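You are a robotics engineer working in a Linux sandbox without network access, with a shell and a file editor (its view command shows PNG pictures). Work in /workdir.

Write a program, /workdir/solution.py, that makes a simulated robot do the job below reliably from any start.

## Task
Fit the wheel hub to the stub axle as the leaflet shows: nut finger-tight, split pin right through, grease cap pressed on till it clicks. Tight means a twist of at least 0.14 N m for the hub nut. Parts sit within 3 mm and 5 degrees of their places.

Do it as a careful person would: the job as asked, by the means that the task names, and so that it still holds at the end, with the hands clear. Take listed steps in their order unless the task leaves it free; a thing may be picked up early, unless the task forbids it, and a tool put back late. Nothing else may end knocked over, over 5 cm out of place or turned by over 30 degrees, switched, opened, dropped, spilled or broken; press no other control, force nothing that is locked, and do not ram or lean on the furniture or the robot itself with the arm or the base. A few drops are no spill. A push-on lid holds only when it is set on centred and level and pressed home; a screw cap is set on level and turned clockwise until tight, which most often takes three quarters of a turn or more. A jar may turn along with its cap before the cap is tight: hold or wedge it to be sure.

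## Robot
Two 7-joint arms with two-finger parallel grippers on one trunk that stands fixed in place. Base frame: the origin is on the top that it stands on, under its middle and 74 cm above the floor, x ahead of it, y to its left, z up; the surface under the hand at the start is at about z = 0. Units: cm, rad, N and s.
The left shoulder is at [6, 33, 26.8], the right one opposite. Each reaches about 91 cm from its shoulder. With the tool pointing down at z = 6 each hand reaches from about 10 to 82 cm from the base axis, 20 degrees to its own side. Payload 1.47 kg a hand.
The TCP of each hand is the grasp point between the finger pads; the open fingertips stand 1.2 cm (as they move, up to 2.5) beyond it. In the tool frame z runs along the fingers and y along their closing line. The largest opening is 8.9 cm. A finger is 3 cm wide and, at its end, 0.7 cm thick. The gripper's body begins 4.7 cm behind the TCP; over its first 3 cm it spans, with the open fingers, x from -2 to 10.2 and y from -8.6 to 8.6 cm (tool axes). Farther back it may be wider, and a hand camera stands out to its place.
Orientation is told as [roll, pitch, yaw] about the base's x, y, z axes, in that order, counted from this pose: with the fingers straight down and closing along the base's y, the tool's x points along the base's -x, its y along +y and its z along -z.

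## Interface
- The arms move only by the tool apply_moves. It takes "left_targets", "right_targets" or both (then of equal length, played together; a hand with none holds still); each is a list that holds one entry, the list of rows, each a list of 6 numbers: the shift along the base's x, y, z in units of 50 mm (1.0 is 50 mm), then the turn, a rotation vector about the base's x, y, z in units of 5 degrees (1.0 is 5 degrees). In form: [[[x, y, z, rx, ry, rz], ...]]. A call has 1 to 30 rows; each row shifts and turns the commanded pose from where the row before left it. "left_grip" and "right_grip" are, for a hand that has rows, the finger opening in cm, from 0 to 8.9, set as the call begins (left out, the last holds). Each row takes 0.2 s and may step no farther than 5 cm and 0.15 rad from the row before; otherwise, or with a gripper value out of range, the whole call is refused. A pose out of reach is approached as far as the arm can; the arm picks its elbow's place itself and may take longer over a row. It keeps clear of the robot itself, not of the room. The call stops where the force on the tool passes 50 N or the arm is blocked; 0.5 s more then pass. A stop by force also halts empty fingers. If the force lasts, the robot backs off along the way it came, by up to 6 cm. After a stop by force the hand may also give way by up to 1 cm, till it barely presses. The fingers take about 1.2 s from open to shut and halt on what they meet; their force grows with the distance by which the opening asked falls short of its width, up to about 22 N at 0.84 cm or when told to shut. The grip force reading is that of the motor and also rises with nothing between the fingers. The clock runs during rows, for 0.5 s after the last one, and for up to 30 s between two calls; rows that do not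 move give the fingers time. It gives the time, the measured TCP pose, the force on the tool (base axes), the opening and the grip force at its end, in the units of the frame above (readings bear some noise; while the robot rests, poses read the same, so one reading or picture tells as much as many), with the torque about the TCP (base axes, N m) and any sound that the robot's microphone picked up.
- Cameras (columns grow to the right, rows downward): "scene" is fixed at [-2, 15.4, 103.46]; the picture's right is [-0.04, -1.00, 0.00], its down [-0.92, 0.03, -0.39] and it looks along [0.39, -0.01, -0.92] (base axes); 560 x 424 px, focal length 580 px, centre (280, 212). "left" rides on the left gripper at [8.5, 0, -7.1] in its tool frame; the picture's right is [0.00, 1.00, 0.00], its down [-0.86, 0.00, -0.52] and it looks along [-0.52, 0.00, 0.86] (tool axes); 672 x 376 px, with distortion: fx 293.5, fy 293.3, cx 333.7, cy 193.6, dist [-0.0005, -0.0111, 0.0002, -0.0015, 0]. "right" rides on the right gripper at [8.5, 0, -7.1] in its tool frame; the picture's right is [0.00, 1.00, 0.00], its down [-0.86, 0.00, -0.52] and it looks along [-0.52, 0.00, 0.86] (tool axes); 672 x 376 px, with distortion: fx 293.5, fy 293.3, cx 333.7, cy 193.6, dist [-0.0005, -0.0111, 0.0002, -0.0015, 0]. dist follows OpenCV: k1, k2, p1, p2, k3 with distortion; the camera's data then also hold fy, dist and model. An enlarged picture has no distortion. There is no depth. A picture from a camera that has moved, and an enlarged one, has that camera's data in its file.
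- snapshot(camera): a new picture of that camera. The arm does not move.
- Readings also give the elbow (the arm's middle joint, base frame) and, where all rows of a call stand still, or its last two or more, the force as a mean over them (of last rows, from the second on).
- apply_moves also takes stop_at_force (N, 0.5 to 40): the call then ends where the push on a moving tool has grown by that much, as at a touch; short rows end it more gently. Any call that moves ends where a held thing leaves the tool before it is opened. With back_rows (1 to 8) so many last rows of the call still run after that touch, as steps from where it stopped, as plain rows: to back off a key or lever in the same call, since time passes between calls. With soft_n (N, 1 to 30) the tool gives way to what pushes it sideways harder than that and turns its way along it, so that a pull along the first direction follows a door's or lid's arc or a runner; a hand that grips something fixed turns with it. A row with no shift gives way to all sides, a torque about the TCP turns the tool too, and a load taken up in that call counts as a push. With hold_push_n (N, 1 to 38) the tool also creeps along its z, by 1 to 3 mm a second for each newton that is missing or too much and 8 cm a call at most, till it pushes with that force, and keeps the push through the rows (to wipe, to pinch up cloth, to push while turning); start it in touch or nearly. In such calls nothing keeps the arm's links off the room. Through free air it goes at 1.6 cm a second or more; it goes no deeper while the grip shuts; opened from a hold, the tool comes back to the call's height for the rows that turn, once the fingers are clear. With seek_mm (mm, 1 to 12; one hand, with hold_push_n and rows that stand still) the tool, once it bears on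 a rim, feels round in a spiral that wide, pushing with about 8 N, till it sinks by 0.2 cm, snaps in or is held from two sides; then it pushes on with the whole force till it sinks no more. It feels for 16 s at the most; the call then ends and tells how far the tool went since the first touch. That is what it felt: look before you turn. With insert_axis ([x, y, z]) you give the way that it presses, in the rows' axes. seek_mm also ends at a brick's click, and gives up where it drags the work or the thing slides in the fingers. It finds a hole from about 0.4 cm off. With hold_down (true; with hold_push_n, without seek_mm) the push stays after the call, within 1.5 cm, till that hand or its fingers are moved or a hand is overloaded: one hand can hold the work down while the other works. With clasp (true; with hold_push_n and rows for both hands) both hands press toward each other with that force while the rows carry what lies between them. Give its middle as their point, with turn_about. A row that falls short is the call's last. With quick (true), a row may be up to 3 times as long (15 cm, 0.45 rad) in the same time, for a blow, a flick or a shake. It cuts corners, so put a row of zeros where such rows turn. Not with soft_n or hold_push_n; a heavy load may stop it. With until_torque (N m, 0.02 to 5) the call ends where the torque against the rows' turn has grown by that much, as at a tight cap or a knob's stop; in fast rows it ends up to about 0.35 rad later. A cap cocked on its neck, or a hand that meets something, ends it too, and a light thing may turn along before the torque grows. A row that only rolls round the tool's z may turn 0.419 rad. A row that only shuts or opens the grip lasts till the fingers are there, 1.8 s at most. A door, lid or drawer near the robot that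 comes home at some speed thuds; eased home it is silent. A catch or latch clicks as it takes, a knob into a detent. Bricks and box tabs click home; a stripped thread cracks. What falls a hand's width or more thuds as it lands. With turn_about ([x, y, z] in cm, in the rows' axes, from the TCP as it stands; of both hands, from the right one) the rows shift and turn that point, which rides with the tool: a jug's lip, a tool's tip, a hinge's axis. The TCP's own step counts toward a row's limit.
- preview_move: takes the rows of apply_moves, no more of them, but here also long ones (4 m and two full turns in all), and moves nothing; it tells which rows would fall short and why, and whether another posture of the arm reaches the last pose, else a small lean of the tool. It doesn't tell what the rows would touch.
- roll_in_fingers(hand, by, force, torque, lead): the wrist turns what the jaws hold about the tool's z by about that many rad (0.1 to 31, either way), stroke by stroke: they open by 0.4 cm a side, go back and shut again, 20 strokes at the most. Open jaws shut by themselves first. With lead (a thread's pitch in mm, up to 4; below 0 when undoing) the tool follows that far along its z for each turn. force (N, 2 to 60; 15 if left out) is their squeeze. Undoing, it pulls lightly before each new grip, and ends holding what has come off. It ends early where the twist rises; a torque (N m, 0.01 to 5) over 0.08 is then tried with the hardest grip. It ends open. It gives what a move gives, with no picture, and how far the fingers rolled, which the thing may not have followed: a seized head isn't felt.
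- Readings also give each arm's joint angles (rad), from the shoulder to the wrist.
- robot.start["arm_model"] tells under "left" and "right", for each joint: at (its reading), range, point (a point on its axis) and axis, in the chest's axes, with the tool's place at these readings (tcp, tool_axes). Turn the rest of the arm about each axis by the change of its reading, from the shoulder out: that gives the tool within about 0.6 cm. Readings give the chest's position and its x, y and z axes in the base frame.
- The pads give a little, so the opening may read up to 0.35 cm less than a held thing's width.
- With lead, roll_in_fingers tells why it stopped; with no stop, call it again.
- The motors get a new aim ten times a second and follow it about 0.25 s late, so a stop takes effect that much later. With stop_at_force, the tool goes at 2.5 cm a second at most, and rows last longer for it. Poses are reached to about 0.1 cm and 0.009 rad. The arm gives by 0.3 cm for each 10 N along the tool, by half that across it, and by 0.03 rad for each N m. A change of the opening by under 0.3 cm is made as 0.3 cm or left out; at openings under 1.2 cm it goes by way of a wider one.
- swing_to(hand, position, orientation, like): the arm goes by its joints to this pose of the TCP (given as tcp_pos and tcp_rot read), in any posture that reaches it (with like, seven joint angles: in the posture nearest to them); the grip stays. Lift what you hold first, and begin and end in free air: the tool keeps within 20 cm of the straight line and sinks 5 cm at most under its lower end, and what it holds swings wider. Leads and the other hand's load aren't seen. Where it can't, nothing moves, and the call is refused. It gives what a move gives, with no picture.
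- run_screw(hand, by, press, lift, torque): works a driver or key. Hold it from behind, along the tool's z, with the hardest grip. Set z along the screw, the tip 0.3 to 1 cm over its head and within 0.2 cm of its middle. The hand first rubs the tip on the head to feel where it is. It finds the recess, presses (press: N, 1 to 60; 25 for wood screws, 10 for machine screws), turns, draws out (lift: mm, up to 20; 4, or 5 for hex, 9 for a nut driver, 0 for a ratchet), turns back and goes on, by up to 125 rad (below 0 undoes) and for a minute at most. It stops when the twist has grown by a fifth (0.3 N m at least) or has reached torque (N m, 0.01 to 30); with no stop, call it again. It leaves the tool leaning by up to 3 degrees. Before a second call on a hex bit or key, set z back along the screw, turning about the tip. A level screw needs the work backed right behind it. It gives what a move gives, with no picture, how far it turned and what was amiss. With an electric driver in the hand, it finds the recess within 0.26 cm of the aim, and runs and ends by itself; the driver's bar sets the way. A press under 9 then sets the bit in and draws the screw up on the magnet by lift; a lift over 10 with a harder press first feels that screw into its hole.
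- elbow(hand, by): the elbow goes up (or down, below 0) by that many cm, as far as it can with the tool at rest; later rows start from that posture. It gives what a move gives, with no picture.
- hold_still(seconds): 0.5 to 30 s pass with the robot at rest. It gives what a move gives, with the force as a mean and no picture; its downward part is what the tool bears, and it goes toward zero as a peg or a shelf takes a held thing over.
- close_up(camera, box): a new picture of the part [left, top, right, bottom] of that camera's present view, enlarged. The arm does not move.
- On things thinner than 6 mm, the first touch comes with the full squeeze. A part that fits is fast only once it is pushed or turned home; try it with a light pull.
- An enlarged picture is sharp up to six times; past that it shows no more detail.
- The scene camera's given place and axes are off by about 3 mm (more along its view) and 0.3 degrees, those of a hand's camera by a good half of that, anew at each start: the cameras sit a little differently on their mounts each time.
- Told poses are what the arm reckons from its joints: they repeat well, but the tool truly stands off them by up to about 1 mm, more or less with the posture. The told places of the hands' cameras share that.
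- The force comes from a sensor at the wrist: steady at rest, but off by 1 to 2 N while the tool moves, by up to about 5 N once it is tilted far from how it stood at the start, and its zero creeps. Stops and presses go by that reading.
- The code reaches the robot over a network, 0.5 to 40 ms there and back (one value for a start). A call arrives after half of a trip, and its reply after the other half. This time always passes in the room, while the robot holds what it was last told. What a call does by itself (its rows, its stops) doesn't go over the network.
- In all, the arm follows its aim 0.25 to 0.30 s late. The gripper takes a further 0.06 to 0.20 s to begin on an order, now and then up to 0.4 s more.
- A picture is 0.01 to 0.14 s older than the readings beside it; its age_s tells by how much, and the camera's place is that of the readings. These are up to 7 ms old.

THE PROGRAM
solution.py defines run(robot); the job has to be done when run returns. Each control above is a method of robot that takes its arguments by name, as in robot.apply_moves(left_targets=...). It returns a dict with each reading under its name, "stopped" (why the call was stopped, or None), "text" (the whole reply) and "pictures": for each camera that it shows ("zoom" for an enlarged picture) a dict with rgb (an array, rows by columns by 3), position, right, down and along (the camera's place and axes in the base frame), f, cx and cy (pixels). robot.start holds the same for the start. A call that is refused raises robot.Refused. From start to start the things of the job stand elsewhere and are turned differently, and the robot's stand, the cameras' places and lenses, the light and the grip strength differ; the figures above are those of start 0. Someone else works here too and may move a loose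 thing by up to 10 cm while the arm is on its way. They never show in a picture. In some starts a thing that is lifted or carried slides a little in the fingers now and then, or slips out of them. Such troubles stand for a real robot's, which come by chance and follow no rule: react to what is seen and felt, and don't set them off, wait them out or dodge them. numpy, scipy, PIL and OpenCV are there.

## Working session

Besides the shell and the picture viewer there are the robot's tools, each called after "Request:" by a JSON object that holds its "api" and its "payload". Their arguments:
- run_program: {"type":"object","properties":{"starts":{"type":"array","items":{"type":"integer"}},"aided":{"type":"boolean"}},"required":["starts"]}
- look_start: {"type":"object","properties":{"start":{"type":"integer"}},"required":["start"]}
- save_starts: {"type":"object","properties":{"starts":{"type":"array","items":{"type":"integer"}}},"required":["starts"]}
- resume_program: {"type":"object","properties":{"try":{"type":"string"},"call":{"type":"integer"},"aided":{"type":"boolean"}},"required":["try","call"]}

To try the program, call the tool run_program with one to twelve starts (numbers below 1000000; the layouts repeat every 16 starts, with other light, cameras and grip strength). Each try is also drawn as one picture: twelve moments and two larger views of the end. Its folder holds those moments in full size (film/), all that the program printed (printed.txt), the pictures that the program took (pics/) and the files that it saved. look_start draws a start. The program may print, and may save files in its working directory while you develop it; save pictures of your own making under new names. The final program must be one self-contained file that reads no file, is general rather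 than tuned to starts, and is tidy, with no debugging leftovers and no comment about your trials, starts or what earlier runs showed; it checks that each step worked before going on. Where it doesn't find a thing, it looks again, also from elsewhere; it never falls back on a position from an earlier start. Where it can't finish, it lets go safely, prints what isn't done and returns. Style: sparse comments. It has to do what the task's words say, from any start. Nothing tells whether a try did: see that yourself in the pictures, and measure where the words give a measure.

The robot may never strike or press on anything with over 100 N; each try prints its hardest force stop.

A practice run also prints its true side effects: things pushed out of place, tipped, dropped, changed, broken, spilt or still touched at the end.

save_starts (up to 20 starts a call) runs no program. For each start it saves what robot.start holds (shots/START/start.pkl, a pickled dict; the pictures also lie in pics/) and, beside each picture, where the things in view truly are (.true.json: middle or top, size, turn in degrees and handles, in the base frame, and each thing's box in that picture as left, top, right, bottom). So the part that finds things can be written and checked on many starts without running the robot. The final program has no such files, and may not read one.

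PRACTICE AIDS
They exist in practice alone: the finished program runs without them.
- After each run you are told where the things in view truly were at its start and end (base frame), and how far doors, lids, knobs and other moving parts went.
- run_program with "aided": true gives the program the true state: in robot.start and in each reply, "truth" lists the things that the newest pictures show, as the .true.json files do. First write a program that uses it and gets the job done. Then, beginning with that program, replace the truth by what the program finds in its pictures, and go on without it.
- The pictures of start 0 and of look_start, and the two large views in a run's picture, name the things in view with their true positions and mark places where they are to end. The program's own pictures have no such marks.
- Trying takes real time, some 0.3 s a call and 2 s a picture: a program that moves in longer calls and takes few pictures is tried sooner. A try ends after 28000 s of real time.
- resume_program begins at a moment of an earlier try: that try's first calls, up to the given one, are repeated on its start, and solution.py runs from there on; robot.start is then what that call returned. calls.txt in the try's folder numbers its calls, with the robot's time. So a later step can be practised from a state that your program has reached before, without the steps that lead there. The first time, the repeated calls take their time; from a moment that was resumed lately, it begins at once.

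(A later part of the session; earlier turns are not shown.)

```bash
cd /workdir && ls; ls runs | tail -30; cat tmp/ed.py; cat tmp/base.py; cat tmp/st.py; cat tmp/sim.py; cat dev/go_on.py; nproc
```

```text
dev
mk.sh
pics
runs
shots
solution.py
src
src_bak1
src_bak2
start0
tmp
030_start38
031_start36
031_start38
032_start36
033_start36
033_start37
034_start37
035_start36
035_start37
036_start35
036_start37
036_start38
036_start44
037_start33
037_start34
037_start35
037_start36
037_start37
037_start39
037_start40
037_start42
037_start44
037_start45
037_start46
037_start47
038_start35
039_start35
040_start0
041_start5
042_start5
def sub(f,a,b):
    f='/workdir/src/'+f if not f.startswith(('/','dev')) else f
    s=open(f).read(); assert s.count(a)==1,(f,a,s.count(a)); open(f,'w').write(s.replace(a,b))
import sys,pickle,glob,json,time
for f in ['a_geom','b_view','c_parts','d_find']: exec(open('/workdir/src/'+f+'.py').read())
np.set_printoptions(precision=3,suppress=True,linewidth=160)
def pose(r,h='right'): return np.array(r[h+'_tcp_pos']),Rotation.from_euler('xyz',r[h+'_tcp_rot']).as_matrix()@TOOL_DOWN
def load(f,off=np.zeros(6)):
    pic,r=pickle.load(open(f,'rb')); return View(pic,None,off),r
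def view_of(d,bench=None):
    v=View.__new__(View); v.__dict__.update(d); v.smoothed={}
    v.bench=bench_tint(v.rgb) if bench is None else bench
    v.sort_colours(v.bench)
    return v
def views_of(f): return [view_of(d) for d in pickle.load(open(f,'rb'))]
def truth(s):
    T={}
    for f in glob.glob(f'/workdir/shots/{s}/pics/*.true.json'):
        for t in json.load(open(f))['things']: T[t['name']]=t
    return T
def park(s): return views_of(f'/workdir/runs/02{0 if s<12 else 1}_start{s}/park.pkl')
def draw(im,v,o,origin,axes=np.eye(3),col=(255,0,0)):
    for p in v.project(origin+o.points@axes.T):
        if abs(p).max()<2000: cv2.circle(im,(int(round(p[0])),int(round(p[1]))),0,col,-1)
    return im
def save(name,ims,n=2,sc=1):
    ims=[cv2.resize(i if i.ndim==3 else np.dstack([i]*3),None,fx=sc,fy=sc,interpolation=cv2.INTER_AREA if sc<1 else cv2.INTER_CUBIC) for i in ims]
    w=max(i.shape[1] for i in ims); h=max(i.shape[0] for i in ims)
    W=np.zeros((h*((len(ims)+n-1)//n),w*n,3),np.uint8)
    for k,i in enumerate(ims): W[k//n*h:k//n*h+i.shape[0],k%n*w:k%n*w+i.shape[1]]=i
    cv2.imwrite('/workdir/tmp/'+name+'.png',W[...,::-1])
ALL=pickle.load(open('/workdir/tmp/truth.pkl','rb'))
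def surveys():
    for f in sorted(glob.glob('/workdir/runs/02[34]_*/survey.pkl')):
        S=pickle.load(open(f,'rb')); s=int(f.split('start')[1].split('/')[0])
        S['views']=[(n,view_of(d,S['bench'])) for n,d in S['views']]; yield s,S
NAMES={SEAL:'brown grease seal',LARGE:'large taper bearing',SPACER:'black bearing spacer',HUB:'wheel hub',SMALL:'small taper bearing',WASHER:'thrust washer',NUT:'hub nut',LOCK:'slotted nut lock',PIN:'split pin',RING:'orange centring ring',CAP:'grease cap'}
KIND={v:k for k,v in NAMES.items()}; SHORT={k:n for k,n in zip(ORDER,'seal large spacer hub small washer nut lock pin ring cap'.split())}

from PIL import Image
for f in ['e_room']: exec(open('/workdir/src/'+f+'.py').read())
def run_views(run):
    """views of a logged run: list of (call no, view, tcp, axes, opening)"""
    d=glob.glob(f'/workdir/runs/{run}*')[0]
    V=pickle.load(open(d+'/views.pkl','rb')); fs=sorted(glob.glob(d+'/pics/*_zoom.png'))
    out={}
    for (n,bench,p,ax,o,dd),f in zip(V,fs):
        out[n]=(f,bench,p,ax,o,dd)
    return out
def get(V,n):
    f,bench,p,ax,o,dd=V[n]; dd=dict(dd); dd['rgb']=np.array(Image.open(f).convert('RGB')); return view_of(dd,bench)
exec(open('/workdir/tmp/sim.py').read())
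_src=open('/workdir/dev/log.py').read()
exec(_src[_src.index('def dec('):_src.index('def dump(')])
def state_of(run,name):
    f=glob.glob(f'/workdir/runs/{run}*/state_*{name}*.txt')[0]
    d=dec(eval(open(f).read())); job=Job.__new__(Job); d.pop('n'); job.arms=[]
    for e in d.pop('A'):
        a=Arm.__new__(Arm); a.__dict__.update(e); a.lens['rgb']=np.zeros((376,672,3),np.uint8); job.arms.append(a)
    job.arm=job.arms[d.pop('i')]; job.__dict__.update(d); return job
exec(open('/workdir/tmp/base.py').read())
for f in ['f_arm','g_bench','h_job','i_job']: exec(open('/workdir/src/'+f+'.py').read())
class FakeArm:
    def __init__(s,V,n,axle=None):
        s.v=get(V,n); _,_,s.position,s.axes,s.opening,_=V[n]; s.axle=axle
    def close_up(s,*a): return s.v
Q=[]
_r=refine
def refine(*a,**k):
    r=_r(*a,**k); Q.append((round(r[0],2),np.round(r[1],2).tolist(),round(float(np.degrees(np.arccos(min(1,r[2][2,2])))),1))); return r
def hold_of(kind,off,yaw=0): return Hold(Grasp(kind,None,0),np.array(off,float),TOOL_DOWN.T@turned(UP*np.radians(yaw)))


def run(robot):
    job = restore(robot, STATE)
    try:
        for kind in list(job.to_fit): job.fit(kind)
    except Trouble as trouble: print('Stopped', trouble)
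    job.park()
2
```

View /workdir/start0/pics/000_scene.png

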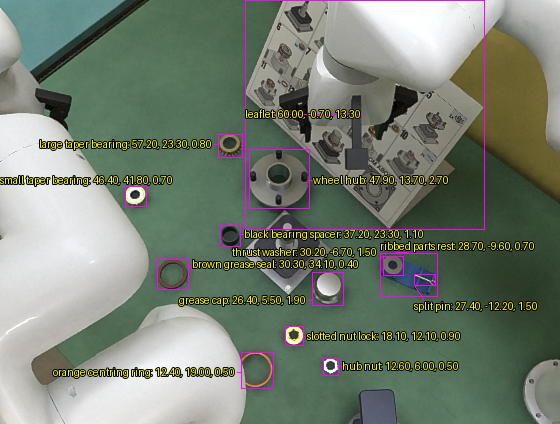

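```bash
cd /workdir && dev/lg 037_start35 0 2000 230 | grep -v "note \|look_round" | head -120
```

```text
 42.8 #31 [25.02,23.0,15.42] F [0.2,-0.3,0.4] ['st 10: touch']
 46.3 calibrate left [24.99 23.01 -0.03] 90.0 [0.12 0.02 0.26 0.02 -0.05 -0.08]
 66.1 state grease seal #54
 66.1 plan_grasp -> <left turn 95 lean 0.3 shift -0.8> 
 77.6 approach -> <grease seal [14.52 24.79 -0.] 0.0 q0.80> <left turn 95 lean 0.3 shift -0.8> #59 TRUE [14.5,24.8,0.4] z[0.0,0.7] yaw -71.0 tilt 0
 81.8 #63 [14.53,25.05,2.23] F [0.3,-0.1,-0.1] ['st 14: touch']
 88.9 pick -> <hold [0.81 0. 2.64] pitch -17.1 yaw 0.2> p[14.73 22.77 9.51] F[0. 0.1 -0.3] Mz-0.01 o4.1 g2.0
 96.2 measure_hold -> <hold [0.82 -0.01 2.65] pitch -17.2 yaw 0.2> #71 A0.65[25.02 22.97 13.74]t0 B0.66[25. 22.97 13.73]t0 o4.1 g1.8 was [0.81 0. 2.64] TRUE [25.0,23.0,14.1] z[13.7,14.5] yaw 13.0 tilt 0
 104.4 lower foot [0.02 0.02 5.69] p[25.03 23.01 8.44] F[-0.1 0. 0.] Mz0.01 o5.62 g27.8
 107.5 axle_in -> [24.99 23.01 -0.03] from [24.99 23.01 -0.03]
 107.5 on_axle -> <grease seal [24.94 23.01 4.23] -0.0 q0.52> True #78 A0.52[24.94 23.01 4.23]t0 B0.54[24.98 23.02 4.32]t0 TRUE [25.0,23.0,4.6] z[4.2,4.9] yaw 11.0 tilt 0
 107.5 fit ======== grease seal #78
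 107.5 state large bearing #78
 107.5 plan_grasp -> <left WALL turn 140 lean -0.65 shift -1> 
 113.0 approach -> <large bearing [37.4 47.77 -0.05] 0.0 q0.91> <left WALL turn 140 lean -0.65 shift -1> #82 TRUE [37.4,47.8,0.8] z[0.0,1.5] yaw 4.0 tilt 0
 122.1 pick -> <hold [-1.63 1.96 3.25] pitch 37.2 yaw -0.1> p[34.04 51.31 9.21] F[0.3 -0.3 -1.1] Mz0.04 o0.79 g27.9
 130.3 measure_hold -> <hold [-1.92 1.92 3.07] pitch 38.7 yaw -0.3> #93 A0.54[24.83 22.84 13.83]t2 B0.56[24.77 22.84 13.72]t2 o0.79 g27.9 was [-1.63 1.96 3.25] TRUE [24.8,22.8,14.7] z[13.8,15.6] yaw 81.0 tilt 3
 133.5 lower foot [0.02 0.07 12.2] p[23.74 23.74 16.02] F[-0.2 0. -1.3] Mz-0.06 o0.79 g27.9
 139.7 axle_in -> [25. 23.01 -0.03] from [24.99 23.01 -0.03]
 139.7 on_axle -> <large bearing [25.01 22.99 7.77] -1.4 q0.82> False #101 A0.06[24.84 23.13 4.97]t0 B0.82[25.01 22.99 7.77]t15 TRUE [24.9,22.9,8.5] z[6.9,10.1] yaw 68.0 tilt 16
 139.7 TROUBLE in slide_on : the large bearing does not sit in its place p[24.97 23.04 19.02] F[0. -0.4 -0.3] Mz0.0 o6.01 g0.0
 141.5 put_back #102
 141.5 axle_in -> [25. 23. -0.03] from [24.99 23.01 -0.03]
 141.5 on_axle -> <large bearing [25.01 22.99 7.77] -1.3 q0.85> False #103 A0.08[24.84 23.12 4.97]t0 B0.85[25.01 22.99 7.77]t15 TRUE [24.9,22.9,8.5] z[6.9,10.1] yaw 68.0 tilt 16
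 151.0 retake -> <hold [-0.04 0. 1.81] pitch 0.0 yaw 0.0> p[25.05 23.01 9.58] F[0.1 0.6 -0.3] Mz0.0 o4.75 g26.9
 154.4 measure_hold #113 A0.23[25.06 22.98 13.79]t0 B0.34[24.55 23.01 13.49]t9 o4.75 g27.2 was [-0.04 0. 1.81] TRUE [24.9,22.9,14.5] z[12.9,16.1] yaw 69.0 tilt 15
 154.4 TROUBLE in check_hold : the large bearing is not in the hand as it should be p[25.04 23. 15.59] F[0. 0. -1.] Mz0.01 o4.75 g27.2
 158.5 put_back #116
 160.2 axle_in -> [25.02 23. -0.03] from [24.99 23.01 -0.03]
 160.2 on_axle -> <large bearing [25.05 23. 7.83] -0.3 q0.79> False #119 A0.14[25.17 23.08 4.98]t0 B0.79[25.05 23. 7.83]t16 TRUE [24.8,22.9,8.5] z[6.8,10.2] yaw 72.0 tilt 16
 168.0 retake -> <hold [-0.05 -0. 1.78] pitch -0.1 yaw 0.2> p[25.1 22.98 9.61] F[0.3 -0.2 -0.2] Mz0.0 o4.82 g27.2
 171.3 measure_hold -> <hold [-0.9 -0.03 2.47] pitch -9.2 yaw 0.2> #127 A0.21[25.11 23. 13.71]t0 B0.34[24.06 23.05 13.02]t9 o4.82 g26.6 was [-0.05 -0. 1.78] TRUE [24.7,22.9,14.4] z[12.7,16.1] yaw 72.0 tilt 16
 172.7 measure_hold -> <hold [-0.89 -0.04 2.47] pitch -9.2 yaw 0.2> #129 A0.39[25. 23.08 13.75]t0 B0.40[26.05 23.08 14.25]t9 o4.82 g26.5 was [-0.9 -0.03 2.47] TRUE [25.9,22.9,15.0] z[13.8,16.3] yaw 71.0 tilt 9
 174.3 #132 [26.14,22.97,14.34] F [0.4,0.1,-1.1] ['st 8: touch']
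 176.3 #133 [26.29,22.95,13.84] F [-0.1,-0.5,-0.7] ['st 4: touch']
 179.2 measure_hold -> <hold [-2.76 -0.04 1.9] pitch -32.0 yaw 0.2> #135 A0.12[24.99 23.06 13.88]t0 B0.78[23.2 23.05 14.75]t23 o4.75 g25.2 was [-0.89 -0.04 2.47] TRUE [26.3,22.9,14.9] z[12.6,17.3] yaw 73.0 tilt 48
 181.1 measure_hold #137 A0.01[25.27 23.1 13.65]t0 B0.13[25.1 23.07 12.82]t20 o4.75 g24.5 was [-2.76 -0.04 1.9] TRUE [28.0,22.9,12.7] z[9.9,15.6] yaw 74.0 tilt 70
 181.1 TROUBLE in check_hold : the large bearing is not in the hand as it should be p[28.41 23.05 13.92] F[0.1 -0.1 -1.4] Mz0.01 o4.75 g24.5
 185.2 put_back #140
 189.2 plan_grasp -> <left WALL turn 230 lean -0.65 shift 1> 
 196.1 approach -> <large bearing [37.49 18.63 -0.04] 0.0 q0.87> <left WALL turn 230 lean -0.65 shift 1> #149 TRUE [37.5,18.6,0.8] z[0.0,1.5] yaw 88.0 tilt 0
 205.1 pick -> <hold [-1.69 -1.84 3.23] pitch 37.1 yaw -0.4> p[34.71 14.58 9.31] F[0. -0.2 -1.2] Mz-0.01 o0.79 g27.7
 212.6 measure_hold -> <hold [-1.92 -1.92 3.13] pitch 38.7 yaw -0.1> #159 A0.49[25.09 23.21 13.76]t2 B0.51[25.06 23.24 13.71]t2 o0.79 g28.2 was [-1.69 -1.84 3.23] TRUE [25.1,23.2,14.5] z[13.7,15.3] yaw -47.0 tilt 1
 215.8 lower foot [0.03 -0.06 12.29] p[23.61 23.41 16.14] F[0.1 -0.3 -1.1] Mz0.06 o0.79 g27.6
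 223.2 axle_in -> [25. 23.03 -0.03] from [24.99 23.01 -0.03]
 223.2 on_axle -> <large bearing [25.02 23.04 4.99] -0.0 q0.56> True #167 A0.56[25.02 23.04 4.99]t0 B0.61[25.05 23.06 5.15]t1 TRUE [25.0,23.0,5.8] z[5.0,6.5] yaw -43.0 tilt 0
 223.2 fit ======== large bearing #167
 223.2 state bearing spacer #167
 223.2 plan_grasp -> <left turn 230 lean 0 shift 0> 
 228.7 approach -> <bearing spacer [29.98 44.73 -0.02] -0.0 q0.93> <left turn 230 lean 0 shift 0> #172 TRUE [30.0,44.7,1.1] z[0.0,2.3] yaw 105.0 tilt 0
 237.6 pick -> <hold [-0.02 -0. 2.98] pitch 0.2 yaw -0.1> p[30. 44.65 9.94] F[0.1 0. -0.9] Mz0.0 o3.46 g27.4
 243.0 measure_hold -> <hold [-0.02 -0. 3.] pitch 0.3 yaw -0.1> #183 A0.80[25. 23.04 13.75]t0 B0.80[24.97 23.04 13.73]t0 o3.46 g28.0 was [-0.02 -0. 2.98] TRUE [25.0,23.0,14.9] z[13.8,16.1] yaw 55.0 tilt 0
 244.6 #186 [25.03,23.0,9.45] F [-0.3,-0.1,0.3] ['st 26: touch']
 250.6 lower foot [0.03 -0.02 6.48] p[25.03 23. 9.45] F[-0.3 -0.1 0.3] Mz0.01 o3.38 g27.9
 253.7 axle_in -> [25.01 23.02 -0.03] from [24.99 23.01 -0.03]
 253.7 on_axle -> <bearing spacer [25.06 23. 6.49] 0.0 q0.84> True #189 A0.84[25.06 23. 6.49]t0 B0.83[25.08 23. 6.56]t0 TRUE [25.0,23.0,7.6] z[6.5,8.8] yaw 55.0 tilt 0
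 253.7 fit ======== bearing spacer #189
 253.7 state wheel hub #189
 253.7 plan_grasp -> <left turn 180 lean 0 shift 0> 
 257.3 approach -> <wheel hub [29.5 33.24 -0.01] 62.5 q0.74> <left turn 180 lean 0 shift 0> #192 TRUE [29.5,33.2,2.7] z[0.0,5.4] yaw -29.0 tilt 0
 266.1 pick -> <hold [0.02 0. 5.64] pitch 0.0 yaw -179.8> p[29.4 33.29 12.62] F[0.3 -0.3 -8.9] Mz0.01 o5.18 g27.8
 271.6 measure_hold -> <hold [0.1 -0. 5.68] pitch -0.8 yaw -179.0> #202 A0.64[25.14 22.99 13.7]t1 B0.67[25.17 22.99 13.66]t1 o5.18 g27.4 was [0.02 0. 5.64] TRUE [25.0,23.0,16.5] z[13.6,19.3] yaw -91.0 tilt 1
 280.5 #207 [24.99,22.99,10.74] F [0.5,0.0,-8.8] ['st 1: touch']
 281.5 lower foot [0.02 -0.05 5.08] p[24.99 22.99 10.74] F[0.5 0. -8.8] Mz0.01 o5.18 g27.2
 284.1 axle_in -> [25. 23.01 -0.03] from [24.99 23.01 -0.03]
 284.1 on_axle -> <wheel hub [25. 22.98 5.07] 89.1 q0.68> True #210 A0.68[25. 22.98 5.07]t0 B0.66[25.05 22.98 5.14]t0 TRUE [24.9,23.0,7.8] z[5.1,10.5] yaw -92.0 tilt 0
 284.1 fit ======== wheel hub #210
 284.1 state small bearing #210
 284.1 plan_grasp -> <left turn 245 lean 0 shift 0> 
 290.7 approach -> <small bearing [19.74 61.13 0.01] 0.0 q0.94> <left turn 245 lean 0 shift 0> #214 TRUE [19.7,61.1,0.7] z[0.0,1.4] yaw -19.0 tilt 0
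 299.5 pick -> <hold [0.01 0. 2.91] pitch 0.1 yaw -0.1> p[19.74 61.12 9.96] F[-0.2 -0.5 -1.1] Mz0.01 o4.03 g27.9
 306.8 measure_hold -> <hold [0.01 0.01 2.93] pitch 0.0 yaw -0.1> #224 A0.91[24.97 23.02 13.81]t0 B0.91[24.92 23.03 13.77]t0 o4.03 g28.0 was [0.01 0. 2.91] TRUE [24.9,23.0,14.5] z[13.8,15.2] yaw -84.0 tilt 0
 312.2 lower foot [0.05 -0.02 10.08] p[25.02 23. 12.98] F[0. -0.2 -0.7] Mz0.01 o4.03 g27.5
 314.9 axle_in -> [25. 23.03 -0.03] from [24.99 23.01 -0.03]
 314.9 on_axle -> <small bearing [25.03 23. 8.82] 0.0 q0.80> True #231 A0.80[25.03 23. 8.82]t0 B0.80[25.09 23.01 8.92]t1 TRUE [25.0,23.0,9.5] z[8.8,10.2] yaw -83.0 tilt 0
 314.9 fit ======== small bearing #231
 314.9 state thrust washer #231
 314.9 plan_grasp -> <left turn 85 lean 0 shift 0> 
 319.3 approach -> <thrust washer [21.96 3.38 1.35] -0.0 q0.83> <left turn 85 lean 0 shift 0> #234 TRUE [22.0,3.4,1.5] z[1.3,1.8] yaw -118.0 tilt 0
 327.6 pick -> <hold [-0.09 0. 2.65] pitch 0.0 yaw 0.1> p[21.99 3.37 10.99] F[0. -0.1 -0.6] Mz0.01 o3.56 g27.6
 333.4 measure_hold -> <hold [-0.06 0. 2.68] pitch -0.3 yaw 0.1> #244 A0.85[25.08 23. 13.77]t0 B0.90[24.97 23. 13.66]t1 o3.56 g27.8 was [-0.09 0. 2.65] TRUE [25.0,23.0,14.0] z[13.7,14.2] yaw -23.0 tilt 0
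 335.7 #248 [25.1,23.0,15.08] F [1.2,-0.8,-1.1] ['st 7: touch']
 339.7 lower foot [0.05 0.06 10.35] p[25.11 23.07 13.] F[2.8 -0.9 0.] Mz0.02 o3.56 g28.0
 342.2 axle_in -> [25.02 23.02 -0.03] from [24.99 23.01 -0.03]
 342.2 on_axle -> <thrust washer [24.98 23.04 10.2] 0.0 q0.86> True #252 A0.86[24.98 23.04 10.2]t0 B0.72[25.02 23.02 10.49]t5 TRUE [24.9,23.0,10.4] z[10.2,10.7] yaw -25.0 tilt 0
 342.2 fit ======== thrust washer #252
 342.2 state hub nut #252
 342.2 plan_grasp -> <left turn 35 lean 0.1 shift -0.4> 
 350.0 approach -> <hub nut [4.74 17.17 0.05] 52.3 q0.91> <left turn 35 lean 0.1 shift -0.4> #256 TRUE [4.7,17.2,0.5] z[0.0,1.0] yaw -38.0 tilt 0
 359.9 pick -> <hold [0.36 0. 2.75] pitch -5.7 yaw -35.1> p[4.64 16.55 9.78] F[0. -0.1 -0.7] Mz0.0 o2.77 g27.6
 365.5 measure_hold -> <hold [0.37 0. 2.77] pitch -5.8 yaw -35.2> #266 A0.89[24.97 23.02 13.69]t0 B0.90[24.93 23.08 13.63]t0 o2.77 g27.9 was [0.36 0. 2.75] TRUE [24.9,23.1,14.2] z[13.7,14.7] yaw 0.0 tilt 0
 367.1 #269 [24.96,23.04,14.46] F [0.1,-0.2,0.3] ['st 9: touch']
 369.5 lower foot [0.02 -0.05 11.69] p[24.96 23.04 14.46] F[0.1 -0.2 0.3] Mz0.0 o2.77 g27.4
 371.8 axle_in -> [25. 22.99 -0.03] from [24.99 23.01 -0.03]
 371.8 on_axle -> <hub nut [25. 22.99 11.6] 29.5 q0.93> True #272 A0.93[25. 22.99 11.6]t0 B0.39[24.89 22.95 12.11]t12 TRUE [25.0,23.0,12.1] z[11.6,12.6] yaw 0.0 tilt 0
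 453.3 #312 [24.98,23.0,13.64] F [0.2,-0.2,-0.2] ['st 10: the torque grew by the amount asked']
 462.4 nip_up -> True p[24.99 23. 13.64] F[-0.4 -1. 0.] Mz0.52 o2.41 g27.3
 464.8 axle_in -> [25.01 23.04 -0.03] from [24.99 23.01 -0.03]
 464.8 on_axle -> <hub nut [25.02 23.04 10.68] 29.8 q0.83> True #321 A0.83[25.02 23.04 10.68]t0 B0.60[25. 22.97 11.56]t20 TRUE [25.0,23.0,11.2] z[10.7,11.7] yaw 0.0 tilt 0
 464.8 fit ======== hub nut #321
 464.8 state nut lock #321
 464.8 plan_grasp -> <left turn 145 lean 0 shift 0> 
 470.5 approach -> <nut lock [11.47 -4.02 -0.03] 31.9 q0.58> <left turn 145 lean 0 shift 0> #325 TRUE [11.5,-4.0,0.9] z[0.0,1.7] yaw -28.0 tilt 0
 478.8 pick -> <hold [-0.03 0. 2.63] pitch -0.1 yaw -144.8> p[11.46 -4.01 9.57] F[0. -0.5 -0.4] Mz0.0 o3.24 g28.0
 485.2 measure_hold -> <hold [0.01 0. 2.63] pitch -0.1 yaw -145.2> #335 A0.59[24.99 22.97 13.79]t0 B0.56[24.9 22.98 13.71]t1 o3.24 g27.9 was [-0.03 0. 2.63] TRUE [25.0,23.0,14.7] z[13.8,15.5] yaw -30.0 tilt 0
 486.9 #338 [25.0,23.03,13.62] F [-0.2,-0.2,0.5] ['st 11: touch']
 489.7 lower foot [0.01 0.02 11.01] p[25. 23.03 13.62] F[-0.2 -0.2 0.5] Mz0.01 o3.24 g27.5
 492.2 axle_in -> [25. 23.01 -0.03] from [24.99 23.01 -0.03]
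 492.2 on_axle -> <nut lock [24.97 23.02 10.97] 29.6 q0.58> True #341 A0.58[24.97 23.02 10.97]t0 B0.45[25.09 23. 11.15]t4 TRUE [25.0,23.0,11.9] z[11.0,12.7] yaw -30.0 tilt 0
 492.2 fit ======== nut lock #341
 492.2 state split pin #341
 492.2 plan_grasp -> <left turn 0 lean 0 shift 1.25> 
 497.2 approach -> <split pin [18.24 -3.42 1.3] 61.1 q0.87> <left turn 0 lean 0 shift 1.25> #344 TRUE [19.0,-2.0,1.5] z[1.3,1.6] yaw -118.0 tilt 0
 501.1 #347 [17.64,-4.5,3.8] F [-0.3,-0.1,0.5] ['st 11: touch']
 507.5 pick -> <hold [-1.23 -0. 2.52] pitch 0.0 yaw -0.3> p[17.62 -4.53 10.8] F[-0.1 -0.2 -0.5] Mz0.01 o0.97 g27.8
 511.5 measure_hold -> <hold [-1.29 -0.01 2.51] pitch 0.0 yaw 0.6> #354 A0.67[25.03 17.52 13.36]t0 B0.71[25.07 19.44 11.53]t6 o0.97 g27.9 was [-1.23 -0. 2.52] TRUE [25.0,19.1,13.5] z[13.3,13.7] yaw -90.0 tilt 0
 513.1 axle_in -> [24.99 22.94 -0.03] from [24.99 23.01 -0.03]
 523.7 fit_pin -> <split pin [24.99 21.55 12.19] 90.0 q0.00> #364TRUE [25.0,23.2,12.2] z[12.0,12.5] yaw -90.0 tilt 15
 523.7 fit ======== split pin #364
 523.7 state centring ring #364
```

```bash
cd /workdir && for s in 33 34 35 36 37 39 40 42 44 45 46 47; do echo "== $s"; dev/lg 037_start$s 0 3000 200 | grep "on_axle\|TROUBLE" | grep -i "large\|seal\|ring \|TROUBLE" | grep -v "small\|spacer" | head -14; done
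```

```text
== 33
 74.4 TROUBLE in pick : the hand could not get at the grease seal p[12.23 -17.29 15.4] F[-0.2 0.3 0.2] Mz0.01 o7.07 g0.1
 116.9 on_axle -> <grease seal [33.39 -19.03 4.35] -0.0 q0.63> True #90 A0.63[33.39 -19.03 4.35]t0 B0.59[33.41 -19.03 4.54]t2 TRUE [33.2,-19.1,4.6] z[4.2,4.9] yaw 46.0 tilt 0
 199.2 TROUBLE in lower : the large bearing does not go down the axle p[32.08 -18.16 18.11] F[-0.5 0.5 -0.8] Mz-0.05 o0.71 g27.8
 261.0 on_axle -> <large bearing [33.31 -18.96 7.13] 0.3 q0.50> False #222 A0.14[33.24 -19.07 5.09]t0 B0.50[33.31 -18.96 7.13]t13 TRUE [33.1,-18.9,8.5] z[7.1,10.0] yaw -152.0 tilt 16
 261.0 TROUBLE in slide_on : the large bearing does not sit in its place p[33.32 -19.08 19.12] F[-0.2 0. 0.3] Mz0.01 o5.95 g0.1
 262.9 on_axle -> <large bearing [33.31 -18.98 7.14] 0.3 q0.53> False #224 A0.13[33.24 -19.07 5.09]t0 B0.53[33.31 -18.98 7.14]t13 TRUE [33.1,-18.9,8.5] z[7.1,10.0] yaw -152.0 tilt 16
 274.6 TROUBLE in check_hold : the large bearing is not in the hand as it should be p[33.34 -19.06 15.7] F[-0.3 -0.2 -0.7] Mz0.0 o4.68 g27.6
 280.5 on_axle -> <large bearing [33.38 -19.01 5.09] -0.0 q0.66> True #238 A0.66[33.38 -19.01 5.09]t0 B0.69[33.35 -19.05 5.23]t3 TRUE [33.3,-19.1,5.8] z[5.0,6.5] yaw -155.0 tilt 0
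 680.2 TROUBLE in lower : the centring ring does not go down the axle p[32.76 -19.55 16.66] F[-0.2 0.6 0.3] Mz-0.04 o5.89 g27.0
 786.5 TROUBLE in lower : the centring ring does not go down the axle p[32.88 -19.51 15.95] F[-0.2 0.7 0.5] Mz-0.03 o5.89 g26.8
 818.5 TROUBLE in pick : the fingers missed the centring ring p[38.85 -38.23 9.42] F[-0.1 0.2 0.1] Mz0.0 o7.44 g0.0
 917.7 TROUBLE in lower : the centring ring does not go down the axle p[32.66 -19.66 15.83] F[-0.4 0.3 0.3] Mz-0.02 o5.92 g26.8
1032.9 TROUBLE in lower : the centring ring does not go down the axle p[32.71 -19.72 15.87] F[-0.4 0.3 0.2] Mz-0.04 o5.92 g27.8
1146.3 TROUBLE in lower : the centring ring does not go down the axle p[32.65 -19.67 15.82] F[-0.5 0.4 0.3] Mz-0.05 o5.92 g26.8
== 34
 121.6 on_axle -> <grease seal [34.98 -27.07 4.24] -0.0 q0.64> True #83 A0.64[34.98 -27.07 4.24]t0 B0.66[34.99 -27.07 4.29]t1 TRUE [35.0,-27.0,4.6] z[4.2,4.9] yaw -52.0 tilt 0
 156.1 on_axle -> <large bearing [34.98 -27.03 7.78] -0.0 q0.85> False #107 A0.12[34.83 -27.13 4.98]t0 B0.85[34.98 -27.03 7.78]t16 TRUE [35.1,-26.8,8.5] z[6.8,10.2] yaw -69.0 tilt 16
 156.1 TROUBLE in slide_on : the large bearing does not sit in its place p[35. -27.02 18.99] F[0.1 0.2 0.4] Mz0.01 o6.05 g0.0
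 158.0 on_axle -> <large bearing [34.97 -27.03 7.77] -0.0 q0.81> False #109 A0.10[34.84 -27.15 4.97]t0 B0.81[34.97 -27.03 7.77]t16 TRUE [35.1,-26.8,8.5] z[6.8,10.2] yaw -69.0 tilt 16
 169.2 TROUBLE in check_hold : the large bearing is not in the hand as it should be p[35.05 -27. 15.68] F[-0.3 -0.2 -0.8] Mz0.0 o4.72 g27.2
 175.2 on_axle -> <large bearing [35.06 -26.96 7.24] -0.1 q0.49> False #122 A0.14[34.91 -27.05 4.99]t0 B0.49[35.06 -26.96 7.24]t11 TRUE [35.1,-26.8,8.5] z[6.8,10.2] yaw -67.0 tilt 16
 187.1 TROUBLE in check_hold : the large bearing is not in the hand as it should be p[34.96 -27.07 15.78] F[-0.2 -0.5 -0.5] Mz0.0 o4.72 g27.3
 193.1 on_axle -> <large bearing [35.01 -27.06 7.81] -0.0 q0.83> False #136 A0.11[34.88 -26.95 4.98]t0 B0.83[35.01 -27.06 7.81]t16 TRUE [35.0,-26.8,8.5] z[6.9,10.2] yaw -64.0 tilt 16
 204.1 TROUBLE in check_hold : the large bearing is not in the hand as it should be p[34.97 -26.99 15.64] F[0. -0.2 -0.7] Mz0.0 o4.72 g27.6
 210.8 on_axle -> <large bearing [34.94 -27.08 8.31] -0.0 q0.56> False #150 A0.09[34.88 -26.89 4.98]t0 B0.56[34.94 -27.08 8.31]t16 TRUE [34.9,-26.8,8.6] z[7.1,10.0] yaw -68.0 tilt 16
 222.0 TROUBLE in check_hold : the large bearing is not in the hand as it should be p[34.91 -27.15 15.62] F[-0.4 -0.3 -0.6] Mz0.0 o4.72 g27.0
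 228.5 on_axle -> <large bearing [35.01 -27.05 7.82] 1.1 q0.78> False #165 A0.07[34.94 -27.12 4.97]t0 B0.78[35.01 -27.05 7.82]t16 TRUE [34.8,-26.9,8.5] z[6.9,10.2] yaw -83.0 tilt 16
 240.8 TROUBLE in check_hold : the large bearing is not in the hand as it should be p[34.96 -26.99 15.66] F[0. -0.9 -0.4] Mz0.02 o4.81 g26.8
 326.8 TROUBLE in approach : the large bearing was not found p[26.92 -49.03 32.98] F[-0.6 -0.2 0.6] Mz0.0 o8.88 g0.1
== 35
 107.5 on_axle -> <grease seal [24.94 23.01 4.23] -0.0 q0.52> True #78 A0.52[24.94 23.01 4.23]t0 B0.54[24.98 23.02 4.32]t0 TRUE [25.0,23.0,4.6] z[4.2,4.9] yaw 11.0 tilt 0
 139.7 on_axle -> <large bearing [25.01 22.99 7.77] -1.4 q0.82> False #101 A0.06[24.84 23.13 4.97]t0 B0.82[25.01 22.99 7.77]t15 TRUE [24.9,22.9,8.5] z[6.9,10.1] yaw 68.0 tilt 16
 139.7 TROUBLE in slide_on : the large bearing does not sit in its place p[24.97 23.04 19.02] F[0. -0.4 -0.3] Mz0.0 o6.01 g0.0
 141.5 on_axle -> <large bearing [25.01 22.99 7.77] -1.3 q0.85> False #103 A0.08[24.84 23.12 4.97]t0 B0.85[25.01 22.99 7.77]t15 TRUE [24.9,22.9,8.5] z[6.9,10.1] yaw 68.0 tilt 16
 154.4 TROUBLE in check_hold : the large bearing is not in the hand as it should be p[25.04 23. 15.59] F[0. 0. -1.] Mz0.01 o4.75 g27.2
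 160.2 on_axle -> <large bearing [25.05 23. 7.83] -0.3 q0.79> False #119 A0.14[25.17 23.08 4.98]t0 B0.79[25.05 23. 7.83]t16 TRUE [24.8,22.9,8.5] z[6.8,10.2] yaw 72.0 tilt 16
 181.1 TROUBLE in check_hold : the large bearing is not in the hand as it should be p[28.41 23.05 13.92] F[0.1 -0.1 -1.4] Mz0.01 o4.75 g24.5
 223.2 on_axle -> <large bearing [25.02 23.04 4.99] -0.0 q0.56> True #167 A0.56[25.02 23.04 4.99]t0 B0.61[25.05 23.06 5.15]t1 TRUE [25.0,23.0,5.8] z[5.0,6.5] yaw -43.0 tilt 0
 541.5 TROUBLE in travel : the left arm was held up on its way p[29.69 10.23 19.12] F[-0.3 -0.2 0.] Mz0.01 o0.5 g1.7
 588.8 on_axle -> <centring ring [24.99 22.97 8.15] 0.0 q0.61> True #411 A0.61[24.99 22.97 8.15]t0 B0.55[24.92 23.02 8.37]t19 TRUE [24.9,23.0,8.6] z[8.1,9.1] yaw -142.0 tilt 0
== 36
 110.0 on_axle -> <grease seal [36.74 -15.59 4.26] -0.0 q0.65> True #78 A0.65[36.74 -15.59 4.26]t0 B0.73[36.74 -15.59 4.31]t1 TRUE [36.8,-15.6,4.6] z[4.2,4.9] yaw -83.0 tilt 0
 146.7 on_axle -> <large bearing [36.77 -15.53 7.84] 0.2 q0.81> False #105 A0.07[36.89 -15.68 4.98]t0 B0.81[36.77 -15.53 7.84]t15 TRUE [36.6,-15.6,8.5] z[6.9,10.2] yaw 80.0 tilt 16
 146.7 TROUBLE in slide_on : the large bearing does not sit in its place p[36.74 -15.51 18.99] F[0.1 0. -0.2] Mz-0.01 o6.04 g0.0
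 148.6 on_axle -> <large bearing [36.77 -15.54 7.84] 0.2 q0.75> False #107 A0.06[36.88 -15.69 5.]t0 B0.75[36.77 -15.54 7.84]t15 TRUE [36.6,-15.6,8.5] z[6.9,10.2] yaw 80.0 tilt 16
 173.5 TROUBLE in check_hold : the large bearing is not in the hand as it should be p[37.35 -14.96 16.11] F[0.1 -0.2 -0.8] Mz-0.01 o4.72 g25.3
 179.8 on_axle -> <large bearing [36.82 -15.59 7.57] -0.0 q0.65> False #131 A0.11[36.69 -15.42 5.01]t0 B0.65[36.82 -15.59 7.57]t14 TRUE [36.8,-15.8,8.5] z[6.9,10.2] yaw 84.0 tilt 16
 192.0 TROUBLE in check_hold : the large bearing is not in the hand as it should be p[36.8 -15.5 15.56] F[0.1 -0.2 -1.1] Mz0.0 o4.72 g27.6
 198.8 on_axle -> <large bearing [36.71 -15.54 5.02] -0.0 q0.67> True #146 A0.67[36.71 -15.54 5.02]t0 B0.68[36.71 -15.57 5.1]t2 TRUE [36.7,-15.6,5.8] z[5.0,6.5] yaw 91.0 tilt 0
 558.3 on_axle -> <centring ring [36.75 -15.52 8.18] -0.0 q0.58> True #382 A0.58[36.75 -15.52 8.18]t0 B0.48[36.69 -15.54 8.37]t17 TRUE [36.7,-15.6,8.6] z[8.1,9.1] yaw 77.0 tilt 0
== 37
 86.1 TROUBLE in pick : the fingers missed the grease seal p[26.02 48.01 9.41] F[-0.1 0.3 -0.2] Mz-0.02 o7.07 g0.1
 126.7 on_axle -> <grease seal [34.02 19.81 4.27] 0.0 q0.65> True #93 A0.65[34.02 19.81 4.27]t0 B0.65[34.03 19.81 4.33]t1 TRUE [34.0,19.8,4.6] z[4.2,4.9] yaw -101.0 tilt 0
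 200.1 TROUBLE in check_hold : the large bearing is not in the hand as it should be p[32.65 19.15 17.84] F[0. 0. -0.9] Mz0.0 o0.77 g25.4
 258.7 on_axle -> <large bearing [34.07 19.83 7.35] -0.3 q0.54> False #215 A0.13[34.06 19.94 5.02]t0 B0.54[34.07 19.83 7.35]t9 TRUE [34.1,19.8,8.5] z[7.0,10.1] yaw 28.0 tilt 15
 258.7 TROUBLE in slide_on : the large bearing does not sit in its place p[33.98 19.77 19.02] F[-0.1 -0.1 0.2] Mz0.01 o5.95 g0.1
 260.6 on_axle -> <large bearing [33.99 19.86 7.59] 0.5 q0.68> False #217 A0.12[33.95 19.79 5.01]t0 B0.68[33.99 19.86 7.59]t12 TRUE [34.1,19.8,8.5] z[7.0,10.1] yaw 28.0 tilt 15
 272.6 TROUBLE in check_hold : the large bearing is not in the hand as it should be p[33.96 19.76 15.6] F[-0.4 -0.3 -0.9] Mz0.01 o4.77 g23.9
 279.4 on_axle -> <large bearing [34. 19.8 7.82] 0.0 q0.79> False #232 A0.14[33.89 19.77 5.]t0 B0.79[34. 19.8 7.82]t15 TRUE [33.9,19.7,8.5] z[6.9,10.1] yaw 27.0 tilt 14
 292.0 TROUBLE in check_hold : the large bearing is not in the hand as it should be p[34.04 19.69 15.6] F[-0.1 -0.2 -0.6] Mz0.0 o4.72 g23.5
 298.8 on_axle -> <large bearing [34.05 19.78 7.1] -0.2 q0.49> False #248 A0.16[33.98 19.77 5.01]t0 B0.49[34.05 19.78 7.1]t9 TRUE [34.1,19.8,8.5] z[6.9,10.1] yaw 20.0 tilt 16
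 336.9 on_axle -> <large bearing [33.98 19.75 7.86] -1.3 q0.79> False #275 A0.13[33.86 19.87 5.]t0 B0.79[33.98 19.75 7.86]t16 TRUE [34.1,19.9,8.5] z[6.9,10.1] yaw 12.0 tilt 15
 336.9 TROUBLE in slide_on : the large bearing does not sit in its place p[33.96 19.79 18.97] F[0. 0. 0.1] Mz0.0 o6.05 g0.1
 338.9 on_axle -> <large bearing [33.98 19.75 7.85] -1.3 q0.76> False #277 A0.12[34.04 19.93 5.02]t0 B0.76[33.98 19.75 7.85]t16 TRUE [34.1,19.9,8.5] z[6.9,10.1] yaw 12.0 tilt 15
 350.6 TROUBLE in check_hold : the large bearing is not in the hand as it should be p[34.02 19.81 15.57] F[-0.4 -0.1 -1.3] Mz0.0 o4.77 g24.6
== 39
 109.4 on_axle -> <grease seal [36.73 -15.56 4.23] -0.0 q0.62> True #78 A0.62[36.73 -15.56 4.23]t0 B0.68[36.73 -15.56 4.3]t1 TRUE [36.7,-15.6,4.6] z[4.2,4.9] yaw -37.0 tilt 0
 140.4 on_axle -> <large bearing [36.82 -15.53 7.15] 0.7 q0.48> False #102 A0.13[36.78 -15.54 4.96]t0 B0.48[36.82 -15.53 7.15]t11 TRUE [37.0,-15.6,8.5] z[7.0,10.1] yaw -78.0 tilt 16
 140.4 TROUBLE in slide_on : the large bearing does not sit in its place p[36.75 -15.58 18.88] F[0.3 -0.6 0.3] Mz0.01 o6.0 g0.0
 142.3 on_axle -> <large bearing [36.83 -15.54 7.15] 0.7 q0.49> False #104 A0.11[36.77 -15.57 4.97]t0 B0.49[36.83 -15.54 7.15]t11 TRUE [37.0,-15.6,8.5] z[7.0,10.1] yaw -78.0 tilt 16
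 233.6 TROUBLE in lower : the large bearing does not go down the axle p[36.28 -15.91 14.4] F[0.6 -0.5 -1.2] Mz0.07 o4.71 g25.9
 240.5 on_axle -> <large bearing [36.75 -15.52 5.] -0.0 q0.63> True #174 A0.63[36.75 -15.52 5.]t0 B0.65[36.75 -15.55 5.09]t2 TRUE [36.7,-15.6,5.8] z[5.0,6.5] yaw -79.0 tilt 0
 509.3 TROUBLE in plan_grasp : there is no room to take the split pin p[36.76 -15.58 18.99] F[-0.1 -0.8 0.] Mz0.0 o4.17 g0.2
 511.2 TROUBLE in plan_grasp : there is no room to take the split pin p[36.75 -15.56 19.01] F[0. -0.9 0.3] Mz0.0 o4.17 g0.0
 513.0 TROUBLE in plan_grasp : there is no room to take the split pin p[36.75 -15.56 19.01] F[-0.1 -0.8 0.3] Mz0.0 o4.17 g0.0
 514.8 TROUBLE in plan_grasp : there is no room to take the split pin p[36.75 -15.56 19.01] F[-0.1 -0.9 0.2] Mz0.0 o4.17 g0.0
 516.6 TROUBLE in plan_grasp : there is no room to take the split pin p[36.75 -15.56 19.01] F[0. -0.8 0.4] Mz0.0 o4.17 g0.1
 518.4 TROUBLE in plan_grasp : there is no room to take the split pin p[36.75 -15.56 19.01] F[-0.1 -0.8 0.2] Mz0.0 o4.17 g0.0
 520.1 TROUBLE in plan_grasp : there is no room to take the split pin p[36.75 -15.56 19.01] F[0.1 -0.9 0.3] Mz0.0 o4.17 g0.0
 521.9 TROUBLE in plan_grasp : there is no room to take the split pin p[36.75 -15.56 19.01] F[-0.1 -0.8 0.2] Mz0.0 o4.17 g0.1
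== 40
 104.9 on_axle -> <grease seal [36.76 -15.55 4.27] -0.0 q0.64> True #77 A0.64[36.76 -15.55 4.27]t0 B0.69[36.77 -15.55 4.32]t1 TRUE [36.7,-15.6,4.6] z[4.2,4.9] yaw -94.0 tilt 0
 138.8 on_axle -> <large bearing [36.78 -15.52 5.03] -0.0 q0.63> True #101 A0.63[36.78 -15.52 5.03]t0 B0.62[36.77 -15.53 5.12]t1 TRUE [36.8,-15.6,5.8] z[5.0,6.5] yaw -160.0 tilt 0
 550.8 TROUBLE in lower : the centring ring does not go down the axle p[36.21 -16.05 15.87] F[0.7 0.9 -0.1] Mz-0.01 o5.88 g26.9
 659.2 TROUBLE in lower : the centring ring does not go down the axle p[36.13 -16.12 15.77] F[0.9 1.2 0.2] Mz-0.01 o5.88 g27.2
 763.9 TROUBLE in lower : the centring ring does not go down the axle p[36.11 -16.19 15.69] F[0.9 1.1 0.] Mz-0.01 o5.92 g27.7
 871.6 TROUBLE in lower : the centring ring does not go down the axle p[36.14 -16.1 15.91] F[0.8 1. 0.] Mz-0.01 o5.92 g27.1
 980.1 TROUBLE in lower : the centring ring does not go down the axle p[36.18 -16.09 15.81] F[0.4 1. -0.2] Mz-0.03 o5.88 g26.6
1043.4 on_axle -> <centring ring [36.76 -15.57 8.16] -0.0 q0.56> True #740 A0.56[36.76 -15.57 8.16]t0 B0.52[36.77 -15.56 8.6]t17 TRUE [36.7,-15.6,8.6] z[8.1,9.1] yaw 45.0 tilt 0
== 42
 90.9 TROUBLE in pick : the hand could not get at the grease seal p[9.89 9.28 9.51] F[-0.2 0.3 0.4] Mz-0.02 o7.08 g0.0
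 148.4 TROUBLE in check_hold : the grease seal is not in the hand as it should be p[28.94 -16.39 16.52] F[0. 0.7 0.3] Mz-0.02 o4.0 g0.1
 153.7 on_axle -> <grease seal [29.79 -15.38 4.7] -1.1 q0.67> False #115 A0.31[29.82 -15.52 4.2]t0 B0.67[29.79 -15.38 4.7]t14 TRUE [29.9,-15.3,5.1] z[4.0,6.1] yaw -168.0 tilt 10
 165.1 TROUBLE in retake : the fingers missed the grease seal p[29.72 -15.38 15.5] F[0.2 0.2 0.5] Mz0.0 o7.08 g0.1
 170.7 on_axle -> <grease seal [29.79 -15.38 4.68] -1.4 q0.74> False #126 A0.36[29.74 -15.37 4.22]t0 B0.74[29.79 -15.38 4.68]t16 TRUE [29.9,-15.3,5.1] z[4.0,6.1] yaw -168.0 tilt 10
 182.1 TROUBLE in retake : the fingers missed the grease seal p[29.76 -15.4 15.48] F[-0.1 -0.1 0.6] Mz-0.01 o7.08 g0.0
 187.7 on_axle -> <grease seal [29.78 -15.38 4.68] -1.1 q0.66> False #137 A0.32[29.79 -15.47 4.23]t0 B0.66[29.78 -15.38 4.68]t15 TRUE [29.9,-15.3,5.1] z[4.0,6.1] yaw -168.0 tilt 10
 199.0 TROUBLE in retake : the fingers missed the grease seal p[29.69 -15.45 15.45] F[0.3 0.2 0.2] Mz0.01 o7.08 g0.0
 204.7 on_axle -> <grease seal [29.79 -15.37 4.66] -1.2 q0.67> False #148 A0.37[29.86 -15.35 4.2]t0 B0.67[29.79 -15.37 4.66]t14 TRUE [29.9,-15.3,5.1] z[4.0,6.1] yaw -168.0 tilt 10
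 215.4 TROUBLE in retake : the fingers missed the grease seal p[29.73 -15.45 15.48] F[0.1 -0.1 0.5] Mz0.01 o7.08 g0.1
 221.1 on_axle -> <grease seal [29.78 -15.38 4.7] -1.2 q0.67> False #159 A0.30[29.81 -15.52 4.19]t0 B0.67[29.78 -15.38 4.7]t15 TRUE [29.9,-15.3,5.1] z[4.0,6.1] yaw -168.0 tilt 10
 234.0 TROUBLE in retake : the fingers missed the grease seal p[29.73 -15.46 15.44] F[0.2 0.3 0.3] Mz0.01 o7.08 g0.0
 239.6 on_axle -> <grease seal [29.78 -15.38 4.69] -1.2 q0.67> False #172 A0.31[29.82 -15.51 4.19]t0 B0.67[29.78 -15.38 4.69]t15 TRUE [29.9,-15.3,5.1] z[4.0,6.1] yaw -168.0 tilt 10
 252.3 TROUBLE in retake : the fingers missed the grease seal p[29.7 -15.39 15.43] F[0. 0.2 0.1] Mz0.02 o7.08 g0.0
== 44
 102.2 on_axle -> <grease seal [35.02 -26.96 4.24] -0.0 q0.69> True #74 A0.69[35.02 -26.96 4.24]t0 B0.74[35.02 -26.95 4.29]t1 TRUE [35.0,-27.0,4.6] z[4.2,4.9] yaw -32.0 tilt 0
 134.0 on_axle -> <large bearing [35.05 -26.99 7.78] -0.3 q0.89> False #98 A0.10[35.08 -27.14 4.96]t0 B0.89[35.05 -26.99 7.78]t14 TRUE [34.8,-27.0,8.5] z[6.9,10.1] yaw -61.0 tilt 15
 134.0 TROUBLE in slide_on : the large bearing does not sit in its place p[35.04 -27. 19.03] F[0.3 0.2 -0.1] Mz0.01 o5.92 g0.0
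 135.9 on_axle -> <large bearing [35.06 -26.99 7.8] -0.3 q0.88> False #100 A0.08[35.05 -27.13 4.97]t0 B0.88[35.06 -26.99 7.8]t14 TRUE [34.8,-27.0,8.5] z[6.9,10.1] yaw -61.0 tilt 15
 161.4 on_axle -> <large bearing [35.06 -26.94 5.] -0.0 q0.65> True #118 A0.65[35.06 -26.94 5.]t0 B0.64[35.01 -26.98 5.14]t3 TRUE [35.0,-27.0,5.8] z[5.0,6.5] yaw -58.0 tilt 0
 510.4 TROUBLE in pick : the hand could not get at the centring ring p[20.01 -24.96 10.11] F[0.5 0.1 0.7] Mz-0.04 o7.4 g0.2
 560.3 on_axle -> <centring ring [35.01 -26.99 8.12] 0.0 q0.55> True #367 A0.55[35.01 -26.99 8.12]t0 B0.28[34.97 -26.94 8.4]t15 TRUE [34.9,-27.0,8.6] z[8.1,9.1] yaw -158.0 tilt 0
== 45
 100.2 on_axle -> <grease seal [29.67 -8.57 4.21] -0.0 q0.66> True #72 A0.66[29.67 -8.57 4.21]t0 B0.69[29.67 -8.56 4.27]t1 TRUE [29.7,-8.5,4.6] z[4.2,4.9] yaw -112.0 tilt 0
 130.3 on_axle -> <large bearing [29.64 -8.52 7.75] 0.0 q0.81> False #96 A0.08[29.77 -8.59 4.93]t0 B0.81[29.64 -8.52 7.75]t14 TRUE [29.5,-8.5,8.5] z[7.1,9.9] yaw 25.0 tilt 14
 130.3 TROUBLE in slide_on : the large bearing does not sit in its place p[29.64 -8.47 18.94] F[-0.1 -0.2 0.1] Mz0.0 o6.03 g0.2
 132.2 on_axle -> <large bearing [29.64 -8.52 7.75] 0.1 q0.77> False #98 A0.06[29.78 -8.6 4.93]t0 B0.77[29.64 -8.52 7.75]t14 TRUE [29.5,-8.5,8.5] z[7.1,9.9] yaw 25.0 tilt 14
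 152.2 TROUBLE in check_hold : the large bearing is not in the hand as it should be p[30.55 -7.62 16.33] F[-0.2 0.1 -1.1] Mz0.0 o4.74 g25.2
 215.9 TROUBLE in approach : the large bearing was not found p[39.49 -29.81 33.] F[-0.1 0.2 0.1] Mz-0.01 o8.88 g0.1
== 46
 84.0 TROUBLE in pick : the fingers missed the grease seal p[22.43 26.71 9.59] F[0.5 -0.1 0.2] Mz0.01 o7.07 g0.1
 134.4 on_axle -> <grease seal [33.94 19.66 4.22] 0.0 q0.64> True #91 A0.64[33.94 19.66 4.22]t0 B0.66[33.94 19.65 4.28]t1 TRUE [33.9,19.8,4.6] z[4.2,4.9] yaw 137.0 tilt 0
 206.0 TROUBLE in lower : the large bearing does not go down the axle p[32.72 19.12 17.62] F[0.5 0.1 -1.2] Mz-0.08 o0.77 g27.5
 299.0 TROUBLE in lower : the large bearing does not go down the axle p[32.78 19.02 17.58] F[0.3 -0.2 -1.1] Mz-0.05 o0.77 g27.6
 335.9 TROUBLE in travel : the left arm was held up on its way p[69.81 40.56 14.58] F[0.6 -0.4 0.3] Mz-0.02 o1.84 g0.1
 367.2 on_axle -> <large bearing [33.92 19.74 8.29] -0.9 q0.56> False #285 A0.09[33.78 19.85 4.95]t0 B0.56[33.92 19.74 8.29]t15 TRUE [34.0,20.0,8.5] z[7.0,10.1] yaw 39.0 tilt 15
 367.2 TROUBLE in slide_on : the large bearing does not sit in its place p[33.92 19.69 19.] F[0.8 -0.4 0.1] Mz0.01 o6.04 g0.1
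 369.1 on_axle -> <large bearing [33.89 19.74 8.3] -0.9 q0.59> False #287 A0.10[33.78 19.84 4.96]t0 B0.59[33.89 19.74 8.3]t16 TRUE [34.0,20.0,8.5] z[7.0,10.1] yaw 39.0 tilt 15
 381.9 TROUBLE in check_hold : the large bearing is not in the hand as it should be p[33.88 19.82 15.74] F[0.6 -0.5 -0.9] Mz0.0 o4.76 g27.4
 388.6 on_axle -> <large bearing [33.95 19.73 4.98] 0.0 q0.59> True #304 A0.59[33.95 19.73 4.98]t0 B0.61[33.94 19.73 5.08]t1 TRUE [33.9,19.8,5.8] z[5.0,6.5] yaw 41.0 tilt 0
 783.6 TROUBLE in lower : the centring ring does not go down the axle p[33.32 20.27 15.7] F[0.4 -0.6 0.1] Mz-0.02 o5.92 g27.4
 908.6 TROUBLE in lower : the centring ring does not go down the axle p[33.32 20.34 15.75] F[0.6 -0.6 -0.1] Mz-0.04 o5.92 g26.8
1035.1 TROUBLE in lower : the centring ring does not go down the axle p[33.37 20.34 15.66] F[0.7 -0.7 -0.3] Mz-0.04 o5.92 g27.4
1158.4 TROUBLE in lower : the centring ring does not go down the axle p[33.32 20.32 15.66] F[0.5 -0.5 -0.1] Mz-0.02 o5.88 g27.5
== 47
 107.7 on_axle -> <grease seal [33.23 -12.03 4.25] -0.0 q0.62> True #78 A0.62[33.23 -12.03 4.25]t0 B0.66[33.23 -12.02 4.32]t1 TRUE [33.3,-12.1,4.6] z[4.2,4.9] yaw -32.0 tilt 0
 140.3 on_axle -> <large bearing [33.2 -11.98 5.01] -0.0 q0.61> True #100 A0.61[33.2 -11.98 5.01]t0 B0.58[33.23 -11.98 5.12]t1 TRUE [33.2,-12.0,5.8] z[5.0,6.5] yaw 126.0 tilt 0
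 563.6 on_axle -> <centring ring [33.19 -12.01 8.13] -0.0 q0.54> True #371 A0.54[33.19 -12.01 8.13]t0 B0.46[33.14 -12.03 8.36]t17 TRUE [33.2,-12.0,8.6] z[8.1,9.1] yaw -128.0 tilt 0
```

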